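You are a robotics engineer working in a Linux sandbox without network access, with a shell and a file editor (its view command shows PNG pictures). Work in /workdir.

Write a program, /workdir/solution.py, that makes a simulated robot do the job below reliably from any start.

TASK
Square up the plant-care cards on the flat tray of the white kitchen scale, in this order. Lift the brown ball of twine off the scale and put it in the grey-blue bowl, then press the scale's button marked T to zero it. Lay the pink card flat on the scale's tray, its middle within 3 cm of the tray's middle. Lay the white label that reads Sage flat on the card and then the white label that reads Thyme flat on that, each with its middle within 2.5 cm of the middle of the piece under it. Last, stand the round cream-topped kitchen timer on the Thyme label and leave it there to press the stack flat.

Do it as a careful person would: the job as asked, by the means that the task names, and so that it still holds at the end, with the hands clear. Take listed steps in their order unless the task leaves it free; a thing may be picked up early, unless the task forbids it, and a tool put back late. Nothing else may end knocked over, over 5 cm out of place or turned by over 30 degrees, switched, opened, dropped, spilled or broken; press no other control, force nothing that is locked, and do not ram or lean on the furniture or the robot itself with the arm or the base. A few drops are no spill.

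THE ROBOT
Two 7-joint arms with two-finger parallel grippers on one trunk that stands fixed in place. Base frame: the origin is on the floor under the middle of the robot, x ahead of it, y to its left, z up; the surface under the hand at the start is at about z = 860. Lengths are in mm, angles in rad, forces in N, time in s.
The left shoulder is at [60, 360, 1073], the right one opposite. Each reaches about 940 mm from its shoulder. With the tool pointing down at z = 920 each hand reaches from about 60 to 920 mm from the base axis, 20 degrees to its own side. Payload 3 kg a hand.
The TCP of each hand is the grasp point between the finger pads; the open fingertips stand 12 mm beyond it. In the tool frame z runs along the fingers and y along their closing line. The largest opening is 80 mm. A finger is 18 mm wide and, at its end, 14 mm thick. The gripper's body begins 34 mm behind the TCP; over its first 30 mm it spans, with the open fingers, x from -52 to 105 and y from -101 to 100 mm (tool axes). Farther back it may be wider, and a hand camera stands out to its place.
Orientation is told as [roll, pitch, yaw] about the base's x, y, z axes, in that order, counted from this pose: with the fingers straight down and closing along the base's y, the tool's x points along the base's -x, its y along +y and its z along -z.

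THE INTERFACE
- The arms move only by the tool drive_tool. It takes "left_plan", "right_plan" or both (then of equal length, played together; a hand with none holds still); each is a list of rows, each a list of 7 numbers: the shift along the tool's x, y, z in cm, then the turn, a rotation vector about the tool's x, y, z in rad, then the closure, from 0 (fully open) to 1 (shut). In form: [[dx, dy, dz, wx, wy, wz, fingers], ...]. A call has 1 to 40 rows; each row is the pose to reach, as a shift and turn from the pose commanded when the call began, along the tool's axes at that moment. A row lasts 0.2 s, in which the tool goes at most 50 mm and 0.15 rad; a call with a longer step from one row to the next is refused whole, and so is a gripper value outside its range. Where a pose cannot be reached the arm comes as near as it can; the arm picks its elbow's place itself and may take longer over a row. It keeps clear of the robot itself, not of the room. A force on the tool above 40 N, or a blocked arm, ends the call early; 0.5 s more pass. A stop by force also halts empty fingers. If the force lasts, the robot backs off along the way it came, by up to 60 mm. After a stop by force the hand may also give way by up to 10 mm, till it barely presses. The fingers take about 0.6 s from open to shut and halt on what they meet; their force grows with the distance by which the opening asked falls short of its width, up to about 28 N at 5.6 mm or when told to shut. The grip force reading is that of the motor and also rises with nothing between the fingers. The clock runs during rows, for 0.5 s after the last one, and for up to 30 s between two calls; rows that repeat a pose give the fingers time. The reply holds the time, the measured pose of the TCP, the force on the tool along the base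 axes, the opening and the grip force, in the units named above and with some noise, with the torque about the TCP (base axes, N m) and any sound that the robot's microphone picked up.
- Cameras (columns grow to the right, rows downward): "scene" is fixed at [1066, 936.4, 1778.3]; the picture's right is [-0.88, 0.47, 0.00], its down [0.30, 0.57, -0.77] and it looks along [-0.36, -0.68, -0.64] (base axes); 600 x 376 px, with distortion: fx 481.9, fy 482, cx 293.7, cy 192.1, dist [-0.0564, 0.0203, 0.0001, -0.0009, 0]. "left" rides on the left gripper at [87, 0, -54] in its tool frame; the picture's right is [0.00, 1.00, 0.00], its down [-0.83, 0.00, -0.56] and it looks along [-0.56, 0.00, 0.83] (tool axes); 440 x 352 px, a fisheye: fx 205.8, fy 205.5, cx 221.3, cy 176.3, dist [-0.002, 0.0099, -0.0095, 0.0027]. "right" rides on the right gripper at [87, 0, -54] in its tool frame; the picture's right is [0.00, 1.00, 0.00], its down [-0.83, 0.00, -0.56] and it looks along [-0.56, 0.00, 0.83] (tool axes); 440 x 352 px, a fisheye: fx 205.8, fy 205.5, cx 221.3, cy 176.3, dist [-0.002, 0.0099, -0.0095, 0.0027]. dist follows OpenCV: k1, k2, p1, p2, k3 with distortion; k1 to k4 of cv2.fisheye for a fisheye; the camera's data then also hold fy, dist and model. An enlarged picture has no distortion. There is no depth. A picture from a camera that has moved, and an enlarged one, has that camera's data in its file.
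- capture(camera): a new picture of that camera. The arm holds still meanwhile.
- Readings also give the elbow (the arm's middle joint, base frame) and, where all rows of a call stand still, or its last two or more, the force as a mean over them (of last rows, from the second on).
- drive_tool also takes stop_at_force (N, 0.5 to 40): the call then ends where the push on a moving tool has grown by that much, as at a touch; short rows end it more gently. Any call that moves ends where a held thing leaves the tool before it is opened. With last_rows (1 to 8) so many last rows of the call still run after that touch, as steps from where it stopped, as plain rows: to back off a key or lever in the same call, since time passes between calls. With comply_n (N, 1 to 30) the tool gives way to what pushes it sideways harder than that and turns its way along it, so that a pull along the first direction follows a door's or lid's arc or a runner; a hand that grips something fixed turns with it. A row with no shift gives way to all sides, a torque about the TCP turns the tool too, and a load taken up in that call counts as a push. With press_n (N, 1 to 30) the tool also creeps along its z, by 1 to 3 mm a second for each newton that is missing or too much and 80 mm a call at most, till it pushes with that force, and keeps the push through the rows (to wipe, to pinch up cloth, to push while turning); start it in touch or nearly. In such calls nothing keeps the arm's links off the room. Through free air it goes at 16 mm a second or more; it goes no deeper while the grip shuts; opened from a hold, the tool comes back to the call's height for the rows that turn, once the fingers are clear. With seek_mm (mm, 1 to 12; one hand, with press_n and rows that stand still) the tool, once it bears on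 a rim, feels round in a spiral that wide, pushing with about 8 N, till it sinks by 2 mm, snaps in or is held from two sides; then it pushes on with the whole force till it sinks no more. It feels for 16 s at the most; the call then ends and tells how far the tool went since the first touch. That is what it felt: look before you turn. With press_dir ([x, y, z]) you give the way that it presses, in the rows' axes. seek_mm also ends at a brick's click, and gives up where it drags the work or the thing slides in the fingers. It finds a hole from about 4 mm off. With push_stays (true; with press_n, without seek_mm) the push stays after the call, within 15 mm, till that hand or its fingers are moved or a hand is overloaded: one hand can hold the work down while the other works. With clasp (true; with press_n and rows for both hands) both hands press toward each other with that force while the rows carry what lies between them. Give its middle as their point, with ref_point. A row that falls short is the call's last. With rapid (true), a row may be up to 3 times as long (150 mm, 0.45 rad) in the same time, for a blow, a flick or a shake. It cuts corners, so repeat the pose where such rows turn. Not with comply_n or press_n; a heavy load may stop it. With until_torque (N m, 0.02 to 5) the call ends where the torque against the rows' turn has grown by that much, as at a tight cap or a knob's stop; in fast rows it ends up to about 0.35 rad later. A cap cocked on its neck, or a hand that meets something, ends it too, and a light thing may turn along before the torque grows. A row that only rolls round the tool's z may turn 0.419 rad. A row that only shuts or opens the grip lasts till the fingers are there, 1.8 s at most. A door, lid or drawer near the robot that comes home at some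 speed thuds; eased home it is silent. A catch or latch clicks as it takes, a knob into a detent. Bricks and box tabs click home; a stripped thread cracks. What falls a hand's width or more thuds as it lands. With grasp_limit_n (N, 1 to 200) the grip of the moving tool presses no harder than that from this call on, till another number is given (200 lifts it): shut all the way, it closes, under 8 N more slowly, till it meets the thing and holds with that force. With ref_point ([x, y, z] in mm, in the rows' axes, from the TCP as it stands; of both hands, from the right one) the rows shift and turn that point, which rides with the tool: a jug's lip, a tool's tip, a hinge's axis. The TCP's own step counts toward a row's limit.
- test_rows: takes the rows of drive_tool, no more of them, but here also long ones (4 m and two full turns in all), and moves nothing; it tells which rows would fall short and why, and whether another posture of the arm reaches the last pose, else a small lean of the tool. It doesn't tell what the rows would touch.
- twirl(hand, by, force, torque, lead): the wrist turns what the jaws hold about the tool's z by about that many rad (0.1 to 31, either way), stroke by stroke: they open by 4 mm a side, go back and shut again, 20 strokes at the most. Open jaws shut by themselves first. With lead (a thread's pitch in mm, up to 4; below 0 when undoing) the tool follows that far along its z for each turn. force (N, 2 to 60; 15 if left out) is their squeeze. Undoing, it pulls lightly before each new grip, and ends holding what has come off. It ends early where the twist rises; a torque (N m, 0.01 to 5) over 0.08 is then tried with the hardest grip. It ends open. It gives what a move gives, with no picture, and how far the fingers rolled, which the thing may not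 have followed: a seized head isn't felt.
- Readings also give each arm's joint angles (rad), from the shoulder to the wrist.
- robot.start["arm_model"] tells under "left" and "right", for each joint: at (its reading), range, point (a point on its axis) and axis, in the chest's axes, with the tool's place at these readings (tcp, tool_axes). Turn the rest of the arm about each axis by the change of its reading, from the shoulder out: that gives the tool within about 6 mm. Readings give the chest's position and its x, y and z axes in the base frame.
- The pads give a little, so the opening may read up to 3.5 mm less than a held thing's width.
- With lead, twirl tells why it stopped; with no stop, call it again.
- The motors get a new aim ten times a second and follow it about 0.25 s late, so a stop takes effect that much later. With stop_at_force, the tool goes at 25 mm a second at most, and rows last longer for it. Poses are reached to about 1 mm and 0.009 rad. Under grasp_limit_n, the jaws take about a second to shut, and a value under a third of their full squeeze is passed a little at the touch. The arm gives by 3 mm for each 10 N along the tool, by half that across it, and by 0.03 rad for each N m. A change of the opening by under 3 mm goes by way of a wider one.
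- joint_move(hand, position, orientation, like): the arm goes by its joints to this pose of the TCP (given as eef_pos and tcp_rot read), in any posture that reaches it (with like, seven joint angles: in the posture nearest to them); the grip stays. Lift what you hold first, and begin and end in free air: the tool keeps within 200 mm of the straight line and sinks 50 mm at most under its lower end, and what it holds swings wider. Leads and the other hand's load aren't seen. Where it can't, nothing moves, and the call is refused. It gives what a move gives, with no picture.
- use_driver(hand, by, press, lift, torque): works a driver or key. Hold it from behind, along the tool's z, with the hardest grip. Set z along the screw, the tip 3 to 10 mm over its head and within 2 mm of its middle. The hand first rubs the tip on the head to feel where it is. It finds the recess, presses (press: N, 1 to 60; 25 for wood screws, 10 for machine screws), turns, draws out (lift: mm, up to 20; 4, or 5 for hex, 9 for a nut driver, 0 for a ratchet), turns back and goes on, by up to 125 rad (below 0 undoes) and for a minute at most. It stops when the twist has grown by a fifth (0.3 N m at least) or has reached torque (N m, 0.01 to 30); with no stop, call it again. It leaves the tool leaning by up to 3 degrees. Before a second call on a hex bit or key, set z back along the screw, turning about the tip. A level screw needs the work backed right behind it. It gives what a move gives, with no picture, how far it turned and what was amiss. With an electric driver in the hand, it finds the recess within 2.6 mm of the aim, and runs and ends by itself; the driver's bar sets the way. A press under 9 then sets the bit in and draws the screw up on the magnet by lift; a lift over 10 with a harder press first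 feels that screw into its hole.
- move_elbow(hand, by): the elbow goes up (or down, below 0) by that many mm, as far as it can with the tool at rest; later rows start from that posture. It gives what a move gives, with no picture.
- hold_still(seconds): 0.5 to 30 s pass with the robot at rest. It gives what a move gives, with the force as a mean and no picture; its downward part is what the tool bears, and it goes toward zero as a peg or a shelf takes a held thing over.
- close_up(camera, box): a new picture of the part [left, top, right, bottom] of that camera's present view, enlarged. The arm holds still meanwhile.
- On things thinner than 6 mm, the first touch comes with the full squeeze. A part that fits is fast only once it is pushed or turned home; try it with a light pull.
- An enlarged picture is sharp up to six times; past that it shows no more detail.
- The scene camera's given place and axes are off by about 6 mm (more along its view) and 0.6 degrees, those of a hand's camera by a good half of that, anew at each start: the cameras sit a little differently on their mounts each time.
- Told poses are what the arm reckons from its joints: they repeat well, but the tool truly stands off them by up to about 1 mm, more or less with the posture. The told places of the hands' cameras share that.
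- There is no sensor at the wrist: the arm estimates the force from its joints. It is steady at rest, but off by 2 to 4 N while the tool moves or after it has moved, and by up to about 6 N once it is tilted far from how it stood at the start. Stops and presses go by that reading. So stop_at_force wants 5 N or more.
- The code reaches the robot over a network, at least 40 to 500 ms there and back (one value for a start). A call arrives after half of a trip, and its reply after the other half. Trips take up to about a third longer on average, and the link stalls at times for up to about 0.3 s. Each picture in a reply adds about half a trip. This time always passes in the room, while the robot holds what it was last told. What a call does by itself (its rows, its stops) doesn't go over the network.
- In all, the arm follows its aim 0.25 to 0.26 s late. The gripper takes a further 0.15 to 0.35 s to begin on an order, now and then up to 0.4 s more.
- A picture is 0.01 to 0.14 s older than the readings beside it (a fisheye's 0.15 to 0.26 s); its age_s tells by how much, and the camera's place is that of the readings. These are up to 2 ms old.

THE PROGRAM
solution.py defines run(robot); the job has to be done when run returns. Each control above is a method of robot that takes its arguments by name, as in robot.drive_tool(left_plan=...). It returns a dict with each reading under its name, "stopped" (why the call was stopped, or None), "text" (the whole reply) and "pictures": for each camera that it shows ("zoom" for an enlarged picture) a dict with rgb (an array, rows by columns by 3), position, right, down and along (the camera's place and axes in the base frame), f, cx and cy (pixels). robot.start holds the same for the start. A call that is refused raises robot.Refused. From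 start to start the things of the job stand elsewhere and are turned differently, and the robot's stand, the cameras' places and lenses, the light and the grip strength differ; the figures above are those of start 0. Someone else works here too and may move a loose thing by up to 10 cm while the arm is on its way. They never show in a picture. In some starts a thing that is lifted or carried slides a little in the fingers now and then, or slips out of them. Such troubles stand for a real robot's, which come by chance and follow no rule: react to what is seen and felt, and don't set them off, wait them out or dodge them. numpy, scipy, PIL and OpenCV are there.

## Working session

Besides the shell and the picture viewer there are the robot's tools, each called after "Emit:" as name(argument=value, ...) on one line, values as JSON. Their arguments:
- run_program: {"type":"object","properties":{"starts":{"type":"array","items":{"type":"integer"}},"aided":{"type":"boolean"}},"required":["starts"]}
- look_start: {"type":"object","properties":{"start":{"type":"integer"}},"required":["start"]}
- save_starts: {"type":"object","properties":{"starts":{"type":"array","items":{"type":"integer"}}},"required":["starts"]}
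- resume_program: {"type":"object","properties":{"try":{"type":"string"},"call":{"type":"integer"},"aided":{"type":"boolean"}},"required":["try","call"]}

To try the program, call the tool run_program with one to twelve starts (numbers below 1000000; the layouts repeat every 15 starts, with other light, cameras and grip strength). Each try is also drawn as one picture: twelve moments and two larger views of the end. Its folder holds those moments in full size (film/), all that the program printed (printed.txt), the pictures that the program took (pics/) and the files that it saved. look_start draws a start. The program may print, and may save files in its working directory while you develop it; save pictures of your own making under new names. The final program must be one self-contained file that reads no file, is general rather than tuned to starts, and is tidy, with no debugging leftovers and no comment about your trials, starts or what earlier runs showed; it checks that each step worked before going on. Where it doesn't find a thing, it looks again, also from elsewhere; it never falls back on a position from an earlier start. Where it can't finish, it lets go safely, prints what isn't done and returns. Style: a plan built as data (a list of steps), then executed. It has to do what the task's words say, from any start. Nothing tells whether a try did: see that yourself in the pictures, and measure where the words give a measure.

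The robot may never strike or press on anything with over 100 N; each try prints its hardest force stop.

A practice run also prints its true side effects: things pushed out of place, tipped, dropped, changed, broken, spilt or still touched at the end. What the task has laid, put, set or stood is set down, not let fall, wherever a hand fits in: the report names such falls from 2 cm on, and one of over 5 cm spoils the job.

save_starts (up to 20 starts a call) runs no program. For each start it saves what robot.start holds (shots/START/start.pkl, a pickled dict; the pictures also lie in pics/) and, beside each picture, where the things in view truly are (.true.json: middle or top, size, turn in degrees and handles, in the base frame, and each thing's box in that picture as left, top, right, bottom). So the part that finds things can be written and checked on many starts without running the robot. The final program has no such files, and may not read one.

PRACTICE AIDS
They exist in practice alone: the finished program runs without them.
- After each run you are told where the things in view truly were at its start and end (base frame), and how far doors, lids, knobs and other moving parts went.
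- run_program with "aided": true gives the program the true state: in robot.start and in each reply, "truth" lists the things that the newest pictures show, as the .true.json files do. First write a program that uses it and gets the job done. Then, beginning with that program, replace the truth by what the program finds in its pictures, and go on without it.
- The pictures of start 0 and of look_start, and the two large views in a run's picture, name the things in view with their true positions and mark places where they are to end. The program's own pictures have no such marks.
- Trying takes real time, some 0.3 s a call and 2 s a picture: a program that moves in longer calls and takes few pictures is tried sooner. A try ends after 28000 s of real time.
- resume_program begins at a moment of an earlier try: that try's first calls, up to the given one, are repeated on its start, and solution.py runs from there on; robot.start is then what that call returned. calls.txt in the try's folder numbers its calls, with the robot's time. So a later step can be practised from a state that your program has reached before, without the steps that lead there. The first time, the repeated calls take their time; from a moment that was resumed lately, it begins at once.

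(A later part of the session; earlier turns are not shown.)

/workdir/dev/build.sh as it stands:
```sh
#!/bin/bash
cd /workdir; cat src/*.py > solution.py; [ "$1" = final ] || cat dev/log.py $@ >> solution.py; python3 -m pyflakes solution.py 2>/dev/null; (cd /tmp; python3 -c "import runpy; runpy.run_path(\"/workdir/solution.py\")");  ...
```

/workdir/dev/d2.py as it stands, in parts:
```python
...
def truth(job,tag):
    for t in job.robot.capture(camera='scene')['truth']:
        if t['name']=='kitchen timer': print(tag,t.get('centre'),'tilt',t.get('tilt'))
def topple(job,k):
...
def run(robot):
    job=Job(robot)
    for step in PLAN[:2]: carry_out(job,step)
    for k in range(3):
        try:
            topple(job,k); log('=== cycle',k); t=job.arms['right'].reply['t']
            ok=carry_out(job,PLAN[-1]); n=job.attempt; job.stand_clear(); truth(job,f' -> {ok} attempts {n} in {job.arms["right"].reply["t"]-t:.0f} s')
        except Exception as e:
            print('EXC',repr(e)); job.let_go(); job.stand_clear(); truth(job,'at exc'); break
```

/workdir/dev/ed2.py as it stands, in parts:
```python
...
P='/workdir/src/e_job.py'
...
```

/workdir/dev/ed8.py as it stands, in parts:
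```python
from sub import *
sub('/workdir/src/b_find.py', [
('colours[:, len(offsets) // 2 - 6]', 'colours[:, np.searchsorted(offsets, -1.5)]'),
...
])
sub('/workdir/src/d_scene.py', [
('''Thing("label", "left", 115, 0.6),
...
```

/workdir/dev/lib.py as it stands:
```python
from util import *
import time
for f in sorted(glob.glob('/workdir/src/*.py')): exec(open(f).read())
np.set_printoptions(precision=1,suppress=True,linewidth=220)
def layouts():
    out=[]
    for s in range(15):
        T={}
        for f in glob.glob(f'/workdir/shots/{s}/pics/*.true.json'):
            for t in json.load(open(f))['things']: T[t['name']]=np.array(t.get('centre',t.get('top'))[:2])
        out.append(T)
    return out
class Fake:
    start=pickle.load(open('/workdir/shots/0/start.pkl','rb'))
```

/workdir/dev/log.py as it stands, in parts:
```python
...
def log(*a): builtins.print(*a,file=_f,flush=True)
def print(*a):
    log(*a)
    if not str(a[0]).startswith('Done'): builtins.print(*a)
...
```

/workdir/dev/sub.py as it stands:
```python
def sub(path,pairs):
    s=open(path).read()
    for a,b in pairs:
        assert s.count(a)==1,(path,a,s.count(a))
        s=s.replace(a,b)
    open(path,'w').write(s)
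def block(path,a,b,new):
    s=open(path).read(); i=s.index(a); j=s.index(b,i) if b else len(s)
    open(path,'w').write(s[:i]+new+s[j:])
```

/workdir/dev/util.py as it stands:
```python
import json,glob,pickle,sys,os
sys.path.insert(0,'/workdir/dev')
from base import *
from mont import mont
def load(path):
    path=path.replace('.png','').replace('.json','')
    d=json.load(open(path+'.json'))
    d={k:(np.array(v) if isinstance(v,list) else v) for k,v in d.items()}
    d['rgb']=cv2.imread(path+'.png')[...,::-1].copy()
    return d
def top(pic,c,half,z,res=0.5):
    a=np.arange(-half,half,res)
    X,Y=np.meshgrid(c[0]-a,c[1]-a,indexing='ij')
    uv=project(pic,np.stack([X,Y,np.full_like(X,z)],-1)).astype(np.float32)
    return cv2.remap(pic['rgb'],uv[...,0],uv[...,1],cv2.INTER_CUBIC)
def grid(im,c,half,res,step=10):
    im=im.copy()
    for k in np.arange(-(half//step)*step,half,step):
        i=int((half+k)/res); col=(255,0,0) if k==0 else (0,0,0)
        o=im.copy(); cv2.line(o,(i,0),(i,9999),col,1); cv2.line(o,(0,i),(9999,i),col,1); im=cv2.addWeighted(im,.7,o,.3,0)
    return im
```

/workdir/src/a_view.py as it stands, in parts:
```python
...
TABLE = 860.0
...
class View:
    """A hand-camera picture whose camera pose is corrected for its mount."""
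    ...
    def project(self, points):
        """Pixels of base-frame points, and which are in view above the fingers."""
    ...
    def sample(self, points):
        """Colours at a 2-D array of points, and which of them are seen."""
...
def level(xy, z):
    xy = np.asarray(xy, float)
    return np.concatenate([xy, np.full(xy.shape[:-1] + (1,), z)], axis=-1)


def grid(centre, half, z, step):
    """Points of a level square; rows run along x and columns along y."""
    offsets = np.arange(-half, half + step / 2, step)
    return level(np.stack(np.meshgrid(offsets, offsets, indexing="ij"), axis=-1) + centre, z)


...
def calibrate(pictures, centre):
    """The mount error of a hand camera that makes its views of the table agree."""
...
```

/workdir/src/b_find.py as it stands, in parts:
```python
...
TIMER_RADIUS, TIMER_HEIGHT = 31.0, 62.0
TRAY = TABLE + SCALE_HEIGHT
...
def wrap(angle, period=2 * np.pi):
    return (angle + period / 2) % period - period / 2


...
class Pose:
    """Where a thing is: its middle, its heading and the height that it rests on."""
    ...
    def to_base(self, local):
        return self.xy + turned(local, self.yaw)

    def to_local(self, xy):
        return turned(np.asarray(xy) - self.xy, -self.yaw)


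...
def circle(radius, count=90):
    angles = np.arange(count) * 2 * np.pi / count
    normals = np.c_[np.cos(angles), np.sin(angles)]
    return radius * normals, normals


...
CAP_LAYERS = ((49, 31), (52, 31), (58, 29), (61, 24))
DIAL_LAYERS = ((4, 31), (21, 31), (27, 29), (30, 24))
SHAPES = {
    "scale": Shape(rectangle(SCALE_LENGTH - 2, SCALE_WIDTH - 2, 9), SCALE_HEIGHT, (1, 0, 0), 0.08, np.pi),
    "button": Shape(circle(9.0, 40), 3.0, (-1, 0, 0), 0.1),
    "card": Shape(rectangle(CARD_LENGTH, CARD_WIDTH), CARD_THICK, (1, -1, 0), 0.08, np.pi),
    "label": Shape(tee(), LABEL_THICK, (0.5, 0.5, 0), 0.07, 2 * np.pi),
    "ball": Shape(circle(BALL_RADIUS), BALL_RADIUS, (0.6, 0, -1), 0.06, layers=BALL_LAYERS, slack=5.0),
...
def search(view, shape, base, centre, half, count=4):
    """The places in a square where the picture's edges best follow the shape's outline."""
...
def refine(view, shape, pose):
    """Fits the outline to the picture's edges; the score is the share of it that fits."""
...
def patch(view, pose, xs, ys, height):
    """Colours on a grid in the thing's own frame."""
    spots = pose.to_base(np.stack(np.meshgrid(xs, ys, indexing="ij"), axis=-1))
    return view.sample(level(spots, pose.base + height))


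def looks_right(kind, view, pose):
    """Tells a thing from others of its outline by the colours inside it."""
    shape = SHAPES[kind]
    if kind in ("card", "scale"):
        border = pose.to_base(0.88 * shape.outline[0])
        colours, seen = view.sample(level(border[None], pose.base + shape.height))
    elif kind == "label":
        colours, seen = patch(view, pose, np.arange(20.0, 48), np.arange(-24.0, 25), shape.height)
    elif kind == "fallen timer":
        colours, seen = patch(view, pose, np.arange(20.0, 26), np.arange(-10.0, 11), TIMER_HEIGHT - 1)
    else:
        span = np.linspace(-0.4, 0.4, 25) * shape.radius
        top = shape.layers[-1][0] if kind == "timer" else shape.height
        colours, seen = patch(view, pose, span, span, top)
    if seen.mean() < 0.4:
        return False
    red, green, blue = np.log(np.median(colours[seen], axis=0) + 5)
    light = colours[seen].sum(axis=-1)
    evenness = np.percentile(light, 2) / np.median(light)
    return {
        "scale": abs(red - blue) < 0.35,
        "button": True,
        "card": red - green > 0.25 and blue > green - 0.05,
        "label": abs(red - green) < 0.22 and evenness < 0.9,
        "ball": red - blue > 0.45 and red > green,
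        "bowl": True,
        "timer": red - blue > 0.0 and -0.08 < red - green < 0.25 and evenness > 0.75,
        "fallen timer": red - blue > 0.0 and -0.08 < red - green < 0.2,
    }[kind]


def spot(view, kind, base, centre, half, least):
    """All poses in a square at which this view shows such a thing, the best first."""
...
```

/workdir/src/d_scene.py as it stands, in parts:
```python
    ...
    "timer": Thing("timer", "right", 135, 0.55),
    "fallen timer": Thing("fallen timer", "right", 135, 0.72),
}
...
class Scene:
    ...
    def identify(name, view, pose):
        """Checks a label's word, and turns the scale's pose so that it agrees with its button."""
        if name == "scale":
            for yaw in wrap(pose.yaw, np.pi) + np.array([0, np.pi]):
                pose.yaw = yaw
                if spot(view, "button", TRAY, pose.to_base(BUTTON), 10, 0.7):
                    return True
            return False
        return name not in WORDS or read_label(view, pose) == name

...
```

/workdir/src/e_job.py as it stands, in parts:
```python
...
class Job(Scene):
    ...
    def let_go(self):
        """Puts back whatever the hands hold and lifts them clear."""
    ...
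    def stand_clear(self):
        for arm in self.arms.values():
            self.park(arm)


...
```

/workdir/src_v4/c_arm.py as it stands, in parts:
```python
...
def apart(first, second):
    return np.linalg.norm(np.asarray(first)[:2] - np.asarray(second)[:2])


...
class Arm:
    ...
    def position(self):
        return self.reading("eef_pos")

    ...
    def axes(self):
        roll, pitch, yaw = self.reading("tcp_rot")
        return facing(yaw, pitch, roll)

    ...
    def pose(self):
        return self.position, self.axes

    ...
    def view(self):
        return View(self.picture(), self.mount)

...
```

```bash
cd /workdir/dev; cat > l6.py <<'E'
from lib import *
import os
from multiprocessing import Pool
def ring(v,p,along,half=0.6,n=120,radius=31):
    eye=np.r_[p.to_local(v.position[:2]),v.position[2]-p.base-31]
    a=np.arctan2(eye[2],eye[1])+np.linspace(-half,half,n)
    xs,aa=np.meshgrid(along,a,indexing='ij')
    pts=np.concatenate([p.to_base(np.stack([xs,radius*np.cos(aa)],-1)),(p.base+31+radius*np.sin(aa))[...,None]],-1)
    return v.sample(pts)[0],a
def feats(v,p):
    col,a=ring(v,p,np.arange(5.,10.1))
    l=np.log(col.sum(-1)+30).mean(0); l=l-cv2.GaussianBlur(l[None],(0,0),8)[0]
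    amp=max(abs(np.mean(l*np.exp(1j*k*a)))*2 for k in range(56,65)); share=amp**2/2/(l**2).mean()
    c=np.log(np.median(ring(v,p,np.arange(19.,24))[0].reshape(-1,3),0)+5); w=np.log(np.median(ring(v,p,np.arange(8.,15))[0].reshape(-1,3),0)+5)
    return round(float(amp),3),round(float(share),2),round(float((c[0]-c[2])-(w[0]-w[2])),2)
def one(d):
    src=d if '033' in d or '029' in d else '/workdir/runs/029_start127'
    rights=[f for f in sorted(glob.glob(src+'/pics/*_right.png')) if not f.endswith('000_right.png')]
    m=calibrate([load(f) for f in rights[:6]],(680,-240)); out=[]
    for f in sorted(glob.glob(d+'/pics/*_zoom.png')):
        n=int(os.path.basename(f)[:3])
        if not os.path.exists(f'{d}/pics/{n-1:03d}_right.png'): continue
        v=View(load(f),m); mid=(np.array(v.rgb.shape[1::-1])/2-v.centre)/v.focal; ray=v.axes@np.r_[mid,1]
        c=(v.position+ray*(TABLE+31-v.position[2])/ray[2])[:2]
        for p in spot(v,'fallen timer',TABLE,c,30,0.45)[:2]:
            out.append((f,m,p,feats(v,p)))
    return out
if __name__=='__main__':
    ds=sorted(glob.glob('/workdir/runs/033*'))+['/workdir/runs/029_start127','/workdir/runs/031_start127']
    with Pool(2) as P: R=sum(P.map(one,ds,1),[])
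    pickle.dump([(f,m,(p.xy,p.yaw,p.base,p.score),x) for f,m,p,x in R],open('l6.pkl','wb'))
    R.sort(key=lambda r:-r[3][1])
    print(len(R)); print(' '.join(f'{r[2].score:.2f}:{r[3][0]}/{r[3][1]}/{r[3][2]}' for r in R[:75]))
    print('rest with high score',' '.join(f'{r[2].score:.2f}:{r[3][0]}/{r[3][1]}/{r[3][2]}' for r in R[75:] if r[2].score>.65))
E
time python3 l6.py
```

```text
183
0.86:0.144/0.64/0.13 0.82:0.164/0.63/0.14 1.00:0.16/0.62/0.13 0.83:0.155/0.61/0.13 1.00:0.164/0.61/0.12 0.79:0.158/0.61/0.14 0.79:0.177/0.61/0.13 0.99:0.171/0.6/0.11 0.84:0.166/0.6/0.13 0.99:0.178/0.59/0.12 0.83:0.174/0.59/0.14 0.94:0.157/0.58/0.12 0.98:0.159/0.57/0.12 0.90:0.153/0.57/0.09 0.84:0.155/0.56/0.13 1.00:0.171/0.55/0.12 0.82:0.134/0.53/0.14 0.93:0.217/0.53/0.14 0.96:0.231/0.53/0.16 0.94:0.22/0.53/0.18 1.00:0.193/0.51/0.14 0.95:0.175/0.51/0.15 1.00:0.208/0.51/0.15 1.00:0.2/0.5/0.13 0.97:0.198/0.49/0.16 0.99:0.172/0.49/0.14 0.95:0.185/0.48/0.15 0.91:0.199/0.48/0.14 0.97:0.196/0.48/0.15 0.99:0.165/0.48/0.16 0.79:0.169/0.47/0.13 0.93:0.194/0.47/0.14 0.94:0.207/0.47/0.14 0.85:0.171/0.47/0.15 0.99:0.194/0.47/0.14 0.95:0.174/0.47/0.13 0.94:0.239/0.46/0.18 0.92:0.162/0.46/0.14 0.96:0.161/0.46/0.09 0.90:0.171/0.46/0.17 0.96:0.162/0.45/0.14 0.97:0.233/0.43/0.13 0.93:0.211/0.43/0.13 0.94:0.176/0.43/0.14 1.00:0.198/0.43/0.14 0.99:0.225/0.42/0.14 0.76:0.081/0.19/0.12 0.53:0.064/0.19/0.15 0.62:0.129/0.18/0.15 0.77:0.086/0.17/0.12 0.53:0.034/0.11/-0.14 0.77:0.051/0.11/-0.01 0.53:0.011/0.1/-0.14 0.56:0.093/0.1/0.11 0.69:0.056/0.09/0.12 0.58:0.046/0.09/-0.03 0.74:0.015/0.09/-0.17 0.46:0.002/0.09/0.01 0.79:0.004/0.09/-0.16 0.48:0.026/0.08/-0.11 0.45:0.016/0.08/-0.06 0.60:0.033/0.08/0.02 0.47:0.004/0.07/-0.05 0.60:0.028/0.07/0.03 0.46:0.026/0.07/-0.07 0.51:0.012/0.07/0.01 0.49:0.003/0.06/-0.14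 0.82:0.002/0.06/-0.15 0.68:0.01/0.06/-0.16 0.48:0.03/0.06/-0.16 0.46:0.003/0.06/0.01 0.57:0.076/0.06/0.09 0.60:0.013/0.05/-0.07 0.46:0.004/0.05/-0.03 0.47:0.002/0.05/0.01
rest with high score 0.79:0.022/0.05/-0.17 0.77:0.002/0.05/-0.16 0.82:0.003/0.04/-0.14 0.74:0.024/0.04/-0.19 0.75:0.02/0.04/-0.19 0.78:0.018/0.04/-0.16 0.73:0.005/0.03/-0.14 0.71:0.003/0.03/-0.14 0.79:0.002/0.03/-0.13 0.74:0.004/0.03/-0.17 0.69:0.003/0.03/-0.17 0.76:0.016/0.03/-0.15 0.70:0.002/0.02/-0.15 0.69:0.004/0.02/-0.16 0.68:0.001/0.01/-0.17 0.72:0.015/0.01/-0.21 0.78:0.008/0.01/0.13 0.73:0.008/0.0/-0.21
real	0m46.016s
user	1m8.800s
sys	0m1.273s
```

```bash
cd /workdir && python3 - <<'E'
import sys; sys.path.insert(0,'dev')
from sub import sub, block
sub('src/b_find.py',[
('''    elif kind == "fallen timer":
        colours, seen = patch(view, pose, np.arange(20.0, 26), np.arange(-10.0, 11), TIMER_HEIGHT - 1)
''',''),
('''        "fallen timer": red - blue > 0.0 and -0.08 < red - green < 0.2,
''',''),
('''def looks_right(kind, view, pose):
    """Tells a thing from others of its outline by the colours inside it."""
    shape = SHAPES[kind]
''','''def dial(view, pose, start, stop):
    """Colours round the near side of a fallen timer's dial, between two places on its axis."""
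    near = np.arctan2(view.position[2] - pose.base - TIMER_RADIUS, pose.to_local(view.position[:2])[1])
    along, angles = np.meshgrid(np.arange(start, stop), near + DIAL_ARC, indexing="ij")
    spots = pose.to_base(np.dstack([along, TIMER_RADIUS * np.cos(angles)]))
    return view.sample(np.dstack([spots, pose.base + TIMER_RADIUS * (1 + np.sin(angles))]))[0]


def shows_minutes(view, pose):
    """Whether a fallen timer's sixty minute marks stand out where its pose has them."""
    light = np.log(dial(view, pose, 5, 11).sum(axis=-1) + 30).mean(axis=0)
    marks = light - cv2.GaussianBlur(light[None], (0, 0), 8)[0]
    strength = max(abs(np.mean(marks * np.exp(1j * count * DIAL_ARC))) for count in range(56, 65))
    return 2 * strength ** 2 > 0.25 * np.mean(marks ** 2)


def looks_right(kind, view, pose):
    """Tells a thing from others of its outline by the colours inside it."""
    shape = SHAPES[kind]
    if kind == "fallen timer":
        cream, white = (np.median(dial(view, pose, *band), axis=(0, 1)) for band in ((19, 24), (8, 15)))
        return np.log((cream + 5) / (white + 5)) @ [1, 0, -1] > 0.04
'''),
('''(27, 29), (30, 24))
''','''(27, 29), (30, 24))
DIAL_ARC = np.linspace(-0.6, 0.6, 120)
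''')])
sub('src/d_scene.py',[('"right", 135, 0.72)','"right", 135, 0.5)'),
('''        """Checks a label's word, and turns the scale's pose so that it agrees with its button."""
''','''        """Checks what is printed on a thing, and turns the scale's pose to agree with its button."""
        if name == "fallen timer":
            return shows_minutes(view, pose)
''')])
E
cd dev; cat > l7.py <<'E'
from lib import *
import os
# wide views: rank of the true lying timer among the leads
def wide(d,lo,hi,c,base,m=None):
    rights=[f for f in sorted(glob.glob(d+'/pics/*_right.png')) if not f.endswith('000_right.png')]
    m=calibrate([load(f) for f in rights[:6]],(680,-240))
    for f in rights[lo:hi]:
        v=View(load(f),m)
        if not v.project(level(np.array(c)+circle(40)[0],base+31))[1].all(): continue
        ps=spot(v,'fallen timer',base,np.array(c,float),30,0.2); other=spot(v,'fallen timer',TABLE,np.array([800.,-300]),170,0.35)
        print(d[-2:],os.path.basename(f)[:3],[(round(apart(p.xy,c)),round(np.degrees(wrap(p.yaw))),round(float(p.score),2)) for p in ps[:2]],'| others',[round(float(p.score),2) for p in other if apart(p.xy,c)>45][:3])
wide('/workdir/runs/033_start50',-20,-8,(632,-69),TRAY)
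wide('/workdir/runs/033_start58',-20,-8,(729,-129),TRAY)
wide('/workdir/runs/029_start127',-22,-12,(780,-223),TABLE)
R=pickle.load(open('l6.pkl','rb')); acc=[];rej=[]
for f,m,p,x in R:
    v=View(load(f),m); p=Pose(*p)
    (acc if p.score>=.5 and looks_right('fallen timer',v,p) and shows_minutes(v,p) else rej).append((x,p.score))
print('accepted',len(acc),'min score',min(s for _,s in acc),'rejected',len(rej))
E
python3 l7.py
```

```text
50 469 [(3, -26, 0.42)] | others [0.83]
50 471 [(10, -9, 0.35)] | others [0.68, 0.66]
50 475 [(3, -25, 0.5)] | others []
50 477 [(3, -26, 0.41)] | others []
50 481 [(1, -32, 0.53), (11, -24, 0.31)] | others [0.65, 0.41]
58 473 [] | others [0.45, 0.42]
58 479 [(1, 12, 0.41), (10, -103, 0.39)] | others [0.42]
58 497 [(1, 11, 0.5), (24, -82, 0.28)] | others [0.36]
58 499 [(1, 14, 0.4)] | others [0.58, 0.37]
58 501 [(16, -85, 0.51)] | others [0.49]
58 505 [(1, 11, 0.4)] | others []
58 507 [(0, 12, 0.53)] | others []
58 509 [(1, 17, 0.62)] | others [0.51, 0.39]
27 257 [(2, -82, 0.77)] | others [0.73]
27 259 [(1, -87, 0.79), (12, -176, 0.41)] | others [0.88]
27 261 [(0, -83, 0.95)] | others [0.87, 0.59]
27 266 [(1, -83, 0.84)] | others []
27 268 [(1, -83, 0.89)] | others [0.72, 0.44]
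27 270 [(3, -82, 0.88), (16, -173, 0.49)] | others [0.52]
accepted 46 min score 0.7894736842105263 rejected 137
```

```bash
cd /workdir/dev; cat > l8.py <<'E'
from lib import *
import os
def cols(v,p):
    c,w=(np.log(np.median(dial(v,p,*b),axis=(0,1))+5) for b in ((19,24),(8,15)))
    return [round(float(x),2) for x in (w[0]-w[2],w[0]-w[1],c[0]-c[1],c[1]-w[1])]
def wide(d,lo,hi,c):
    rights=[f for f in sorted(glob.glob(d+'/pics/*_right.png')) if not f.endswith('000_right.png')]
    m=calibrate([load(f) for f in rights[:6]],(680,-240))
    for f in rights[lo:hi]:
        v=View(load(f),m)
        for p in spot(v,'fallen timer',TABLE,np.array([800.,-300]),170,0.6):
            print(d[-2:],'TRUE' if apart(p.xy,c)<8 else 'other',p.xy.round(),round(float(p.score),2),cols(v,p))
wide('/workdir/runs/033_start50',-20,-8,(632,-69))
wide('/workdir/runs/029_start127',-22,-14,(780,-223))
R=pickle.load(open('l6.pkl','rb'))
X=np.array([cols(View(load(f),m),Pose(*p)) for f,m,p,x in R if x[1]>.25]); print(X.min(0).tolist(),X.max(0).tolist())
E
python3 l8.py
```

```text
50 other [ 866. -361.] 0.83 [0.21, 0.07, 0.1, -0.17]
50 other [ 866. -362.] 0.68 [0.25, 0.09, 0.11, -0.17]
50 other [ 918. -180.] 0.66 [0.21, 0.07, 0.1, -0.2]
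50 other [ 862. -366.] 0.81 [0.19, 0.06, 0.11, -0.13]
50 other [ 857. -370.] 0.65 [0.11, 0.04, 0.07, -0.03]
27 TRUE [ 778. -222.] 0.78 [0.09, 0.05, 0.08, -0.07]
27 other [ 913. -360.] 0.73 [0.27, 0.11, 0.15, -0.08]
27 other [ 914. -362.] 0.88 [0.32, 0.15, 0.17, -0.16]
27 TRUE [ 777. -222.] 0.78 [0.09, 0.05, 0.08, -0.1]
27 TRUE [ 780. -223.] 0.96 [0.08, 0.04, 0.08, -0.12]
27 other [ 913. -362.] 0.87 [0.28, 0.13, 0.16, -0.13]
27 TRUE [ 778. -223.] 0.84 [0.08, 0.04, 0.08, -0.1]
27 TRUE [ 779. -223.] 0.9 [0.09, 0.05, 0.09, -0.1]
27 other [ 916. -362.] 0.72 [0.32, 0.14, 0.17, -0.17]
27 TRUE [ 778. -221.] 0.88 [0.1, 0.05, 0.07, -0.07]
[0.0, -0.01, 0.02, -0.21] [0.15, 0.08, 0.1, 0.09]
```

```bash
cd /workdir && python3 - <<'E'
import sys; sys.path.insert(0,'dev')
from sub import sub
sub('dev/d2.py',[('''        try:
            topple(job,k); log(''','''        try:
            try: topple(job,k)
            except Trouble as e: job.let_go(); job.stand_clear(); truth(job,f'scaffold trouble ({e})')
            log(''')])
E
dev/build.sh dev/d2.py
```

```text
1350 solution.py
```

Emit:
run_program(starts=[53,57,54,58,45], aided=true)

```text
start 53: the program ran to its end; ended at 744 s after 354 calls; force stops 0; side effects: none; picture: runs/034_start53/film.png
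truly, at the start (base frame, mm): ball of twine middle [760.0, -60.0, 913.0], turned -90.0 degrees; soaking bowl middle [776.0, 278.0, 890.0], turned -89.0 degrees; kitchen scale tare button middle [654.0, -115.0, 879.0], slid to -0.0 (shut 0.0, open 2.0); index card middle [739.0, -311.0, 861.0], turned 0.0 degrees; kitchen scale pan top [758.0, -60.0, 878.0], turned -90.0 degrees; sage plant label middle [690.0, 120.0, 861.0], turned 0.0 degrees; thyme plant label middle [757.0, 454.0, 861.0], turned 0.0 degrees; kitchen timer middle [773.0, -210.0, 877.0], turned 39.0 degrees; dial middle [773.0, -210.0, 908.0], turned to 0.0 degrees (shut 0.0, open 355.0); kitchen scale middle [740.0, -60.0, 869.0], turned -90.0 degrees
truly, at the end (base frame, mm): ball of twine middle [756.0, 279.0, 899.0], turned -66.0 degrees; soaking bowl middle [776.0, 278.0, 890.0], turned -89.0 degrees; kitchen scale tare button middle [654.0, -115.0, 879.0], slid to -0.0 (shut 0.0, open 2.0); index card middle [739.0, -311.0, 861.0], turned 0.0 degrees; kitchen scale pan top [758.0, -60.0, 878.0], turned -90.0 degrees; sage plant label middle [690.0, 120.0, 861.0], turned 0.0 degrees; thyme plant label middle [757.0, 454.0, 861.0], turned 0.0 degrees; kitchen timer middle [769.0, -60.0, 895.0], turned 179.0 degrees
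truly, parts that move: kitchen scale tare button slides from 0 (shut) to 2 (open) mm: -0 at the start, -0 to -0 on the way, -0 at the end; dial turns from 0 (shut) to 355 (open) degrees: 0 at the start, 0 to 0.6 on the way, 0.1 at the end; wire vine sprig turns from 0 (shut) to 80 (open) degrees: 0 at the start, 0 to 0 on the way, 0 at the end; wire vine sprig turns from 0 (shut) to 80 (open) degrees: 0 at the start, 0 to 0 on the way, 0 at the end; wire vine sprig turns from 0 (shut) to 80 (open) degrees: 0 at the start, 0 to 0 on the way, 0 at the end; wire vine sprig turns from 0 (shut) to 80 (open) degrees: 0 at the start, 0 to 0 on the way, 0 at the end; wire vine sprig turns from 0 (shut) to 80 (open) degrees: 0 at the start, 0 to 0 on the way, 0 at the end; wire vine sprig turns from 0 (shut) to 80 (open) degrees: 0 at the start, 0 to 0 on the way, 0 at the end
laid local [  54. -183.] cap -0 [781.0, -243.0, 891.0] tilt 90
 -> True attempts 2 in 276 s [768.0, -60.0, 895.0] tilt 0
scaffold trouble (the timer is no longer where it was) [685.0, -46.0, 895.0] tilt 0
 -> True attempts 1 in 36 s [769.0, -60.0, 895.0] tilt 0
scaffold trouble (the fallen timer slipped out of the fingers) [751.0, -251.0, 891.0] tilt 89
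 -> True attempts 2 in 117 s [769.0, -60.0, 895.0] tilt 0

start 57: the program ran to its end; ended at 746 s after 385 calls; force stops 0; side effects: none; picture: runs/034_start57/film.png
truly, at the start (base frame, mm): ball of twine middle [760.0, -10.0, 913.0], turned -90.0 degrees; soaking bowl middle [840.0, 180.0, 890.0], turned -90.0 degrees; kitchen scale tare button middle [654.0, -65.0, 879.0], slid to -0.0 (shut 0.0, open 2.0); index card middle [721.0, -177.0, 861.0], turned 0.0 degrees; kitchen scale pan top [758.0, -10.0, 878.0], turned -90.0 degrees; sage plant label middle [699.0, 289.0, 861.0], turned 0.0 degrees; thyme plant label middle [768.0, 379.0, 861.0], turned 0.0 degrees; kitchen timer middle [872.0, -172.0, 877.0], turned 135.0 degrees; kitchen scale middle [740.0, -10.0, 869.0], turned -90.0 degrees; dial middle [872.0, -172.0, 908.0], turned to 0.0 degrees (shut 0.0, open 355.0)
truly, at the end (base frame, mm): ball of twine middle [831.0, 183.0, 899.0], turned -75.0 degrees; soaking bowl middle [840.0, 180.0, 890.0], turned -90.0 degrees; kitchen scale tare button middle [654.0, -65.0, 879.0], slid to -0.0 (shut 0.0, open 2.0); index card middle [719.0, -174.0, 861.0], turned 1.0 degrees; kitchen scale pan top [758.0, -10.0, 878.0], turned -90.0 degrees; sage plant label middle [699.0, 289.0, 861.0], turned 0.0 degrees; thyme plant label middle [768.0, 379.0, 861.0], turned 0.0 degrees; kitchen timer middle [767.0, -10.0, 895.0], turned 4.0 degrees
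truly, parts that move: kitchen scale tare button slides from 0 (shut) to 2 (open) mm: -0 at the start, -0 to -0 on the way, -0 at the end; dial turns from 0 (shut) to 355 (open) degrees: 0 at the start, 0 to 1.8 on the way, 0 at the end; wire vine sprig turns from 0 (shut) to 80 (open) degrees: 0 at the start, 0 to 0 on the way, 0 at the end; wire vine sprig turns from 0 (shut) to 80 (open) degrees: 0 at the start, 0 to 0 on the way, 0 at the end; wire vine sprig turns from 0 (shut) to 80 (open) degrees: 0 at the start, 0 to 0 on the way, 0 at the end; wire vine sprig turns from 0 (shut) to 80 (open) degrees: 0 at the start, 0 to 0 on the way, 0 at the end; wire vine sprig turns from 0 (shut) to 80 (open) degrees: 0 at the start, 0 to 0 on the way, 0 at the end; wire vine sprig turns from 0 (shut) to 80 (open) degrees: 0 at the start, 0 to 0 on the way, 0 at the end
laid local [  72. -223.] cap 168 [824.0, -234.0, 891.0] tilt 90
 -> True attempts 2 in 106 s [767.0, -10.0, 895.0] tilt 0
laid local [  96. -147.] cap -163 [846.0, -153.0, 891.0] tilt 90
 -> True attempts 2 in 102 s [767.0, -11.0, 895.0] tilt 0
laid local [-14.   9.] cap -47 [718.0, 8.0, 909.0] tilt 90
 -> True attempts 2 in 138 s [767.0, -10.0, 895.0] tilt 0

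start 54: the program ran to its end; ended at 1162 s after 538 calls; force stops 0; side effects: none; picture: runs/034_start54/film.png
truly, at the start (base frame, mm): ball of twine middle [660.0, -110.0, 913.0], turned -90.0 degrees; soaking bowl middle [727.0, 144.0, 890.0], turned -103.0 degrees; kitchen scale tare button middle [554.0, -165.0, 879.0], slid to -0.0 (shut 0.0, open 2.0); index card middle [584.0, -248.0, 861.0], turned 0.0 degrees; kitchen scale pan top [658.0, -110.0, 878.0], turned -90.0 degrees; sage plant label middle [545.0, 61.0, 861.0], turned 0.0 degrees; thyme plant label middle [596.0, 347.0, 861.0], turned 0.0 degrees; kitchen timer middle [741.0, -372.0, 877.0], turned -46.0 degrees; dial middle [741.0, -372.0, 908.0], turned to 0.0 degrees (shut 0.0, open 355.0); kitchen scale middle [640.0, -110.0, 869.0], turned -90.0 degrees; mini pumpkin middle [861.0, -410.0, 893.0], turned -166.0 degrees; mini pumpkin middle [910.0, -240.0, 893.0], turned -27.0 degrees
truly, at the end (base frame, mm): ball of twine middle [717.0, 147.0, 899.0], turned -70.0 degrees; soaking bowl middle [727.0, 144.0, 890.0], turned -103.0 degrees; kitchen scale tare button middle [554.0, -165.0, 879.0], slid to -0.0 (shut 0.0, open 2.0); index card middle [580.0, -242.0, 861.0], turned 6.0 degrees; kitchen scale pan top [658.0, -110.0, 878.0], turned -90.0 degrees; sage plant label middle [545.0, 61.0, 861.0], turned 0.0 degrees; thyme plant label middle [596.0, 347.0, 861.0], turned 0.0 degrees; kitchen timer middle [666.0, -110.0, 895.0], turned 168.0 degrees; dial middle [666.0, -110.0, 926.0], turned to 0.0 degrees (shut 0.0, open 355.0); kitchen scale middle [640.0, -110.0, 869.0], turned -90.0 degrees; mini pumpkin middle [861.0, -410.0, 893.0], turned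 -166.0 degrees
truly, parts that move: kitchen scale tare button slides from 0 (shut) to 2 (open) mm: -0 at the start, -0 to -0 on the way, -0 at the end; dial turns from 0 (shut) to 355 (open) degrees: 0 at the start, 0 to 4.2 on the way, 0 at the end; wire vine sprig turns from 0 (shut) to 80 (open) degrees: 0 at the start, 0 to 0 on the way, 0 at the end; wire vine sprig turns from 0 (shut) to 80 (open) degrees: 0 at the start, 0 to 0 on the way, 0 at the end; wire vine sprig turns from 0 (shut) to 80 (open) degrees: 0 at the start, 0 to 0 on the way, 0 at the end; wire vine sprig turns from 0 (shut) to 80 (open) degrees: 0 at the start, 0 to 0 on the way, 0 at the end; wire vine sprig turns from 0 (shut) to 80 (open) degrees: 0 at the start, 0 to 0 on the way, 0 at the end; wire vine sprig turns from 0 (shut) to 80 (open) degrees: 0 at the start, 0 to 0 on the way, 0 at the end
laid local [  96. -147.] cap -40 [727.0, -248.0, 891.0] tilt 90
While trying to stand the timer on the Thyme label: the timer slipped out of the fingers
While trying to stand the timer on the Thyme label: the timer slipped out of the fingers
While trying to stand the timer on the Thyme label: the timer slipped out of the fingers
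 -> True attempts 5 in 239 s [668.0, -111.0, 895.0] tilt 0
laid local [  99. -155.] cap 98 [740.0, -280.0, 891.0] tilt 90
 -> True attempts 2 in 367 s [669.0, -111.0, 895.0] tilt 0
laid local [15. -8.] cap 116 [662.0, -129.0, 909.0] tilt 90
While trying to stand the timer on the Thyme label: the timer slipped out of the fingers
 -> True attempts 3 in 143 s [666.0, -110.0, 895.0] tilt 0

start 58: the program ran to its end; ended at 748 s after 378 calls; force stops 0; side effects: none; picture: runs/034_start58/film.png
truly, at the start (base frame, mm): ball of twine middle [710.0, -110.0, 913.0], turned -90.0 degrees; soaking bowl middle [798.0, 192.0, 890.0], turned -80.0 degrees; kitchen scale tare button middle [604.0, -165.0, 879.0], slid to -0.0 (shut 0.0, open 2.0); index card middle [635.0, -374.0, 861.0], turned 0.0 degrees; kitchen scale pan top [708.0, -110.0, 878.0], turned -90.0 degrees; sage plant label middle [598.0, 151.0, 861.0], turned 0.0 degrees; thyme plant label middle [622.0, 428.0, 861.0], turned 0.0 degrees; kitchen timer middle [767.0, -331.0, 877.0], turned -105.0 degrees; kitchen scale middle [690.0, -110.0, 869.0], turned -90.0 degrees; dial middle [767.0, -331.0, 908.0], turned to 0.0 degrees (shut 0.0, open 355.0)
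truly, at the end (base frame, mm): ball of twine middle [786.0, 196.0, 899.0], turned -67.0 degrees; soaking bowl middle [798.0, 192.0, 890.0], turned -80.0 degrees; kitchen scale tare button middle [604.0, -165.0, 879.0], slid to -0.0 (shut 0.0, open 2.0); index card middle [635.0, -374.0, 861.0], turned 0.0 degrees; kitchen scale pan top [708.0, -110.0, 878.0], turned -90.0 degrees; sage plant label middle [598.0, 151.0, 861.0], turned 0.0 degrees; thyme plant label middle [622.0, 428.0, 861.0], turned 0.0 degrees; kitchen timer middle [718.0, -110.0, 895.0], turned 140.0 degrees; dial middle [718.0, -110.0, 926.0], turned to 0.0 degrees (shut 0.0, open 355.0); kitchen scale middle [690.0, -110.0, 869.0], turned -90.0 degrees
truly, parts that move: kitchen scale tare button slides from 0 (shut) to 2 (open) mm: -0 at the start, -0 to -0 on the way, -0 at the end; dial turns from 0 (shut) to 355 (open) degrees: 0 at the start, 0 to 0.3 on the way, 0 at the end; wire vine sprig turns from 0 (shut) to 80 (open) degrees: 0 at the start, 0 to 0 on the way, 0 at the end; wire vine sprig turns from 0 (shut) to 80 (open) degrees: 0 at the start, 0 to 0 on the way, 0 at the end; wire vine sprig turns from 0 (shut) to 80 (open) degrees: 0 at the start, 0 to 0 on the way, 0 at the end; wire vine sprig turns from 0 (shut) to 80 (open) degrees: 0 at the start, 0 to 0 on the way, 0 at the end; wire vine sprig turns from 0 (shut) to 80 (open) degrees: 0 at the start, 0 to 0 on the way, 0 at the end; wire vine sprig turns from 0 (shut) to 80 (open) degrees: 0 at the start, 0 to 0 on the way, 0 at the end
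laid local [  25. -153.] cap -111 [721.0, -251.0, 891.0] tilt 90
 -> True attempts 2 in 136 s [718.0, -109.0, 895.0] tilt 0
laid local [  82. -175.] cap -88 [773.0, -273.0, 891.0] tilt 90
 -> True attempts 2 in 109 s [718.0, -109.0, 895.0] tilt 0
laid local [ 37. -20.] cap 14 [715.0, -132.0, 909.0] tilt 90
 -> True attempts 2 in 123 s [718.0, -110.0, 895.0] tilt 0

start 45: the program ran to its end; ended at 852 s after 387 calls; force stops 0; side effects: none; picture: runs/034_start45/film.png
truly, at the start (base frame, mm): ball of twine middle [710.0, -60.0, 913.0], turned -90.0 degrees; soaking bowl middle [805.0, 149.0, 890.0], turned -165.0 degrees; kitchen scale tare button middle [604.0, -115.0, 879.0], slid to -0.0 (shut 0.0, open 2.0); index card middle [695.0, -253.0, 861.0], turned 0.0 degrees; kitchen scale pan top [708.0, -60.0, 878.0], turned -90.0 degrees; sage plant label middle [605.0, 100.0, 861.0], turned 0.0 degrees; thyme plant label middle [691.0, 334.0, 861.0], turned 0.0 degrees; kitchen timer middle [809.0, -301.0, 877.0], turned 170.0 degrees; dial middle [809.0, -301.0, 908.0], turned to 0.0 degrees (shut 0.0, open 355.0); kitchen scale middle [690.0, -60.0, 869.0], turned -90.0 degrees; mini pumpkin middle [911.0, -360.0, 893.0], turned -166.0 degrees; mini pumpkin middle [960.0, -190.0, 893.0], turned -27.0 degrees
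truly, at the end (base frame, mm): ball of twine middle [796.0, 153.0, 899.0], turned -73.0 degrees; soaking bowl middle [805.0, 149.0, 890.0], turned -165.0 degrees; kitchen scale tare button middle [604.0, -115.0, 879.0], slid to -0.0 (shut 0.0, open 2.0); index card middle [695.0, -252.0, 861.0], turned 1.0 degrees; kitchen scale pan top [708.0, -60.0, 878.0], turned -90.0 degrees; sage plant label middle [605.0, 100.0, 861.0], turned 0.0 degrees; thyme plant label middle [691.0, 334.0, 861.0], turned 0.0 degrees; kitchen timer middle [717.0, -61.0, 895.0], turned 54.0 degrees; dial middle [717.0, -61.0, 926.0], turned to 0.2 degrees (shut 0.0, open 355.0); kitchen scale middle [690.0, -60.0, 869.0], turned -90.0 degrees
truly, parts that move: kitchen scale tare button slides from 0 (shut) to 2 (open) mm: -0 at the start, -0 to -0 on the way, -0 at the end; dial turns from 0 (shut) to 355 (open) degrees: 0 at the start, 0 to 0.3 on the way, 0.2 at the end; wire vine sprig turns from 0 (shut) to 80 (open) degrees: 0 at the start, 0 to 0 on the way, 0 at the end; wire vine sprig turns from 0 (shut) to 80 (open) degrees: 0 at the start, 0 to 0 on the way, 0 at the end; wire vine sprig turns from 0 (shut) to 80 (open) degrees: 0 at the start, 0 to 0 on the way, 0 at the end; wire vine sprig turns from 0 (shut) to 80 (open) degrees: 0 at the start, 0 to 0 on the way, 0 at the end; wire vine sprig turns from 0 (shut) to 80 (open) degrees: 0 at the start, 0 to 0 on the way, 0 at the end; wire vine sprig turns from 0 (shut) to 80 (open) degrees: 0 at the start, 0 to 0 on the way, 0 at the end
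laid local [  96. -193.] cap 160 [797.0, -257.0, 891.0] tilt 90
 -> True attempts 2 in 145 s [717.0, -59.0, 895.0] tilt 0
laid local [  16. -200.] cap -11 [692.0, -258.0, 892.0] tilt 90
 -> True attempts 2 in 127 s [716.0, -59.0, 895.0] tilt 0
laid local [-20. -21.] cap -50 [658.0, -73.0, 909.0] tilt 90
 -> True attempts 2 in 140 s [717.0, -61.0, 895.0] tilt 0
```

```bash
cd /workdir && cp -r src src_v5; sed -n '/=== cycle 0/,/-> True/p' runs/034_start54/log.txt | grep -v "> None\|confirm" | cut -c1-190 | sed 's/yaw 0.0 //g; s/cpu.*//; s/base //g' | head -30; echo; sed -n '/=== cycle 1/,/grip fallen/p' runs/034_start54/log.txt | grep "fallen\|survey" | sed 's/yaw //g; s/cpu.*//; s/base //g; s/inspect fallen timer lead//' | cut -c1-100; echo;  sed -n '/=== cycle 0/,/grip fallen/p' runs/034_start53/log.txt | grep "fallen\|survey" | sed 's/yaw //g; s/cpu.*//; s/base //g; s/inspect fallen timer lead//' | cut -c1-100
```

```text
=== cycle 0
    inspect fallen timer lead (737.1,-256.8) yaw 319.4 860 s 6.73 -> (737.1,-256.4) yaw 320.5 860 s 0.94 t 282.1 
    inspect fallen timer lead (737.1,-256.4) yaw 320.5 860 s 0.94 -> (736.1,-257.2) yaw 319.0 860 s 0.99 t 288.8 
    grip fallen timer gap 61.2 f 42.3 at [ 735.6 -257.4  895.2] t 299.2 
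    touch exp 903.6 at [ 629.3 -304.6  901.8] gap 61.2 t 328.9 
    inspect timer lead (629.9,-305.3) 860 s 0.00 -> (628.4,-305.2) 860 s 1.00 t 340.0 
    inspect timer lead (628.4,-305.2) 860 s 1.00 -> (628.5,-305.5) 860 s 1.00 t 342.6 
    inspect timer lead (628.5,-305.5) 860 s 1.00 -> (628.3,-305.7) 860 s 1.00 t 346.4 
    grip timer gap 61.6 f 43.2 at [ 627.7 -305.7  894. ] t 356.6 
    drive right t 359.5 [ 633.  -285.8  940.2] goal [ 667.6 -110.2  957.3] ang 0.006 gap 0.0 F [-0.8  0.3  0.2] stopped in row 11 (right hand): the held thing left the tool; the commanded po
While trying to stand the timer on the Thyme label: the timer slipped out of the fingers
    inspect timer lead (628.3,-305.7) 860 s 1.00 -> (629.0,-306.0) 860 s 1.00 t 365.8 
    inspect timer lead (629.0,-306.0) 860 s 1.00 -> (629.3,-305.9) 860 s 1.00 t 368.4 
    inspect timer lead (629.3,-305.9) 860 s 1.00 -> (629.3,-306.2) 860 s 1.00 t 372.2 
    grip timer gap 61.6 f 42.9 at [ 628.8 -306.6  894.6] t 383.1 
    drive right t 385.8 [ 631.8 -288.8  939.4] goal [ 667.6 -110.2  957.3] ang 0.007 gap 0.0 F [-0.5  1.4  0.4] stopped in row 10 (right hand): the held thing left the tool; the commanded po
While trying to stand the timer on the Thyme label: the timer slipped out of the fingers
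    inspect timer lead (629.3,-306.2) 860 s 1.00 -> (627.4,-306.4) 860 s 1.00 t 392.2 
    inspect timer lead (627.4,-306.4) 860 s 1.00 -> (627.7,-306.4) 860 s 1.00 t 394.8 
    inspect timer lead (627.7,-306.4) 860 s 1.00 -> (627.2,-307.1) 860 s 1.00 t 400.0 
    grip timer gap 61.2 f 42.7 at [ 627.  -307.6  894.2] t 412.4 
    drive right t 414.9 [ 629.  -297.6  938.6] goal [ 667.6 -110.2  957.3] ang 0.007 gap 0.0 F [-0.2  0.   1.4] stopped in row 9 (right hand): the held thing left the tool; the commanded pos
While trying to stand the timer on the Thyme label: the timer slipped out of the fingers
    inspect timer lead (627.2,-307.1) 860 s 1.00 -> (628.3,-305.2) 860 s 1.00 t 422.9 
    inspect timer lead (628.3,-305.2) 860 s 1.00 -> (628.7,-304.9) 860 s 1.00 t 425.5 
    inspect timer lead (628.7,-304.9) 860 s 1.00 -> (628.4,-305.0) 860 s 1.00 t 428.7 
    grip timer gap 61.6 f 43.3 at [ 628.1 -305.   894.2] t 438.6 
    touch exp 912.2 at [ 667.5 -110.3  912.3] gap 61.6 t 454.6 
    inspect timer lead (667.6,-110.2) 878 s 0.00 -> (667.5,-110.6) 878 s 1.00 t 460.5 
 -> True attempts 5 in 239 s [668.0, -111.0, 895.0] tilt 0

     (788.5,-313.1) 0.0 860 s 0.00 -> None t 587.1 
     (859.7,-403.0) 193.0 860 s 1.58 -> None t 593.4 
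     (866.6,-414.8) 157.3 860 s 1.83 -> None t 597.9 
     (984.8,-364.6) 180.4 860 s 1.26 -> None t 603.3 
     (679.8,-81.6) 232.8 878 s 1.20 -> None t 610.0 
    survey [array([ 0.7, -5.3,  0.6,  4.6,  0.3,  5.7]), array([-0.3,  2.9, -4.3,  3.1,  3.4, -1.5])
     (861.1,-404.1) 205.1 860 s 1.16 -> None t 725.2 
     (906.8,-246.5) 167.5 860 s 2.16 -> None t 730.0 
     (979.2,-361.4) 154.8 860 s 2.35 -> None t 734.5 
     (914.3,-224.9) 229.9 860 s 1.25 -> None t 739.3 
     (732.4,116.2) 135.5 860 s 1.01 -> None t 745.6 
    survey [array([ 0.7, -5.3,  0.6,  4.6,  0.3,  5.7]), array([-0.3,  2.9, -4.3,  3.1,  3.4, -1.5])
     (739.0,-265.6) 98.5 860 s 8.33 -> (738.7,-265.5) 95.5 860 s 0.97 t 843.3 
     (738.7,-265.5) 95.5 860 s 0.97 -> (739.3,-267.0) 96.5 860 s 0.99 t 848.8 
    grip fallen timer gap 61.2 f 43.2 at [ 739.3 -266.6  895.4] t 857.9 

     (765.9,-229.3) 0.0 860 s 0.00 -> None t 234.7 
     (779.0,-30.1) 232.1 878 s 2.17 -> None t 267.9 
     (666.7,86.2) -2.5 860 s 1.83 -> None t 273.9 
     (591.1,51.1) 180.6 860 s 0.98 -> None t 279.4 
     (719.3,67.2) 177.1 860 s 0.49 -> None t 285.0 
    survey [array([-0.7,  0.6,  7.7, -3.6,  4.4, -3.3]), array([-3.1, -2.4,  6.5, -8. ,  2. ,  4.9])
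     (794.4,-243.5) 359.3 860 s 5.22 -> (795.3,-243.2) -1.5 860 s 0.79 t 392.3 
     (795.3,-243.2) -1.5 860 s 0.79 -> (794.6,-244.5) 0.1 860 s 0.90 t 400.7 
    grip fallen timer gap 61.0 f 25.7 at [ 794.4 -243.9  894.7] t 409.1 
```

```bash
cd /workdir/dev; cat > l9.py <<'E'
from lib import *
import os,re
sh=SHAPES['fallen timer']
def case(d,t0,t1,c,yaw,limit=9):
    rights=[f for f in sorted(glob.glob(d+'/pics/*_right.png')) if not f.endswith('000_right.png')]
    m=calibrate([load(f) for f in rights[:6]],(680,-240))
    caps=[float(l.split()[1]) for l in open(d+'/calls.txt') if 'capture' in l]
    wides=[f for f in sorted(glob.glob(d+'/pics/*.png')) if 'zoom' not in f and not os.path.basename(f).startswith('000')]
    assert len(caps)==len(wides),(len(caps),len(wides))
    out=[]
    for t,f in zip(caps,wides):
        if not (t0<t<t1 and 'right' in f): continue
        v=View(load(f),m); p=Pose(np.array(c,float),np.radians(yaw))
        if not v.project(level(p.xy+circle(40)[0],TABLE+31))[1].all(): continue
        r=refine(v,sh,p); cr,w=(np.median(dial(v,r,*b),axis=(0,1)) for b in ((19,24),(8,15)))
        got=[q for q in spot(v,'fallen timer',TABLE,np.array([720.,-220]),330,0.35) if apart(q.xy,c)<10]
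        out.append(f'{t:.0f}: s{r.score:.2f} band {np.log((cr+5)/(w+5))@[1,0,-1]:.2f} white {w.mean():.0f} got {round(float(got[0].score),2) if got else None}')
    print(d[-2:],*out[:limit],sep='\n  ')
if __name__=='__main__':
    case('/workdir/runs/034_start54',565,720,(739,-266),96,12)
    case('/workdir/runs/034_start53',212,290,(795,-244),0,5)
E
python3 l9.py
```

```text
54
  568: s0.95 band 0.11 white 194 got None
  572: s0.93 band 0.11 white 219 got None
  576: s0.80 band 0.04 white 205 got 0.99
  584: s0.62 band 0.09 white 225 got None
  587: s0.91 band 0.13 white 201 got None
  610: s0.96 band 0.04 white 202 got 1.0
  646: s0.83 band 0.11 white 236 got None
  649: s0.84 band 0.09 white 215 got None
  655: s0.96 band 0.13 white 227 got None
  661: s0.87 band 0.13 white 229 got None
  667: s0.88 band 0.06 white 208 got 0.99
  684: s0.89 band 0.08 white 182 got None
53
  220: s0.63 band 0.04 white 165 got None
  222: s0.61 band 0.04 white 149 got 0.61
  225: s0.91 band 0.05 white 202 got 0.91
  228: s0.64 band 0.05 white 149 got 0.65
  232: s0.93 band 0.07 white 216 got 0.93
```

```bash
cd /workdir/dev; cat > l10.py <<'E'
from lib import *
import os
sh=SHAPES['fallen timer']
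d='/workdir/runs/034_start54'; c=np.array([739.,-266])
rights=[f for f in sorted(glob.glob(d+'/pics/*_right.png')) if not f.endswith('000_right.png')]
m=calibrate([load(f) for f in rights[:6]],(680,-240))
caps=[float(l.split()[1]) for l in open(d+'/calls.txt') if 'capture' in l]
wides=[f for f in sorted(glob.glob(d+'/pics/*.png')) if 'zoom' not in f and not os.path.basename(f).startswith('000')]
for t,f in zip(caps,wides):
    if round(t) not in (568,572,587,646,649,655,661,684): continue
    v=View(load(f),m); s=f'{t:.0f}'
    for half,tiles,centre in ((330,4,(720,-220)),(20,1,c)):
        middles=grid(np.array(centre,float),half-half/tiles,0,2*half/tiles)[...,:2].reshape(-1,2)
        rough=sorted([p for mid in middles for p in search(v,sh,TABLE,mid,half/tiles)],key=lambda p:-p.score)
        s+=f' | top {rough[0].score:.2f} tenth {rough[min(9,len(rough)-1)].score:.2f} near '+str([(k,round(apart(p.xy,c)),round(np.degrees(p.yaw)),round(float(p.score),2)) for k,p in enumerate(rough) if apart(p.xy,c)<45][:3 if tiles>1 else 2])
    print(s)
E
python3 l10.py
```

```text
568 | top 0.62 tenth 0.32 near [(1, 23, 11, 0.57), (2, 14, 85, 0.41), (5, 30, 347, 0.38)] | top 0.60 tenth 0.38 near [(0, 1, 96, 0.6), (1, 8, 197, 0.6)]
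572 | top 0.48 tenth 0.31 near [(0, 14, 165, 0.48), (4, 33, 320, 0.37), (5, 16, 91, 0.35)] | top 0.57 tenth 0.46 near [(0, 11, 192, 0.57), (1, 1, 96, 0.53)]
587 | top 0.62 tenth 0.31 near [(1, 23, 11, 0.56), (3, 14, 91, 0.41), (5, 30, 347, 0.36)] | top 0.60 tenth 0.37 near [(0, 1, 96, 0.6), (1, 8, 197, 0.6)]
646 | top 0.63 tenth 0.38 near [(1, 9, 176, 0.54), (3, 39, 283, 0.44), (24, 14, 91, 0.3)] | top 0.61 tenth 0.50 near [(0, 4, 192, 0.61), (1, 3, 91, 0.52)]
649 | top 0.57 tenth 0.42 near [(0, 15, 187, 0.57), (4, 29, 341, 0.47), (9, 41, 283, 0.42)] | top 0.52 tenth 0.39 near [(0, 13, 197, 0.52), (1, 1, 96, 0.52)]
655 | top 0.68 tenth 0.37 near [(1, 25, 16, 0.62), (3, 5, 187, 0.52), (5, 42, 277, 0.47)] | top 0.63 tenth 0.45 near [(0, 4, 197, 0.63), (1, 3, 96, 0.57)]
661 | top 0.46 tenth 0.34 near [(0, 9, 181, 0.46), (2, 41, 11, 0.43), (3, 44, 288, 0.41)] | top 0.63 tenth 0.45 near [(0, 4, 192, 0.63), (1, 3, 91, 0.53)]
684 | top 0.49 tenth 0.33 near [(2, 25, 27, 0.43), (3, 10, 123, 0.4), (10, 27, 176, 0.33)] | top 0.65 tenth 0.42 near [(0, 1, 96, 0.65), (1, 7, 123, 0.48)]
```

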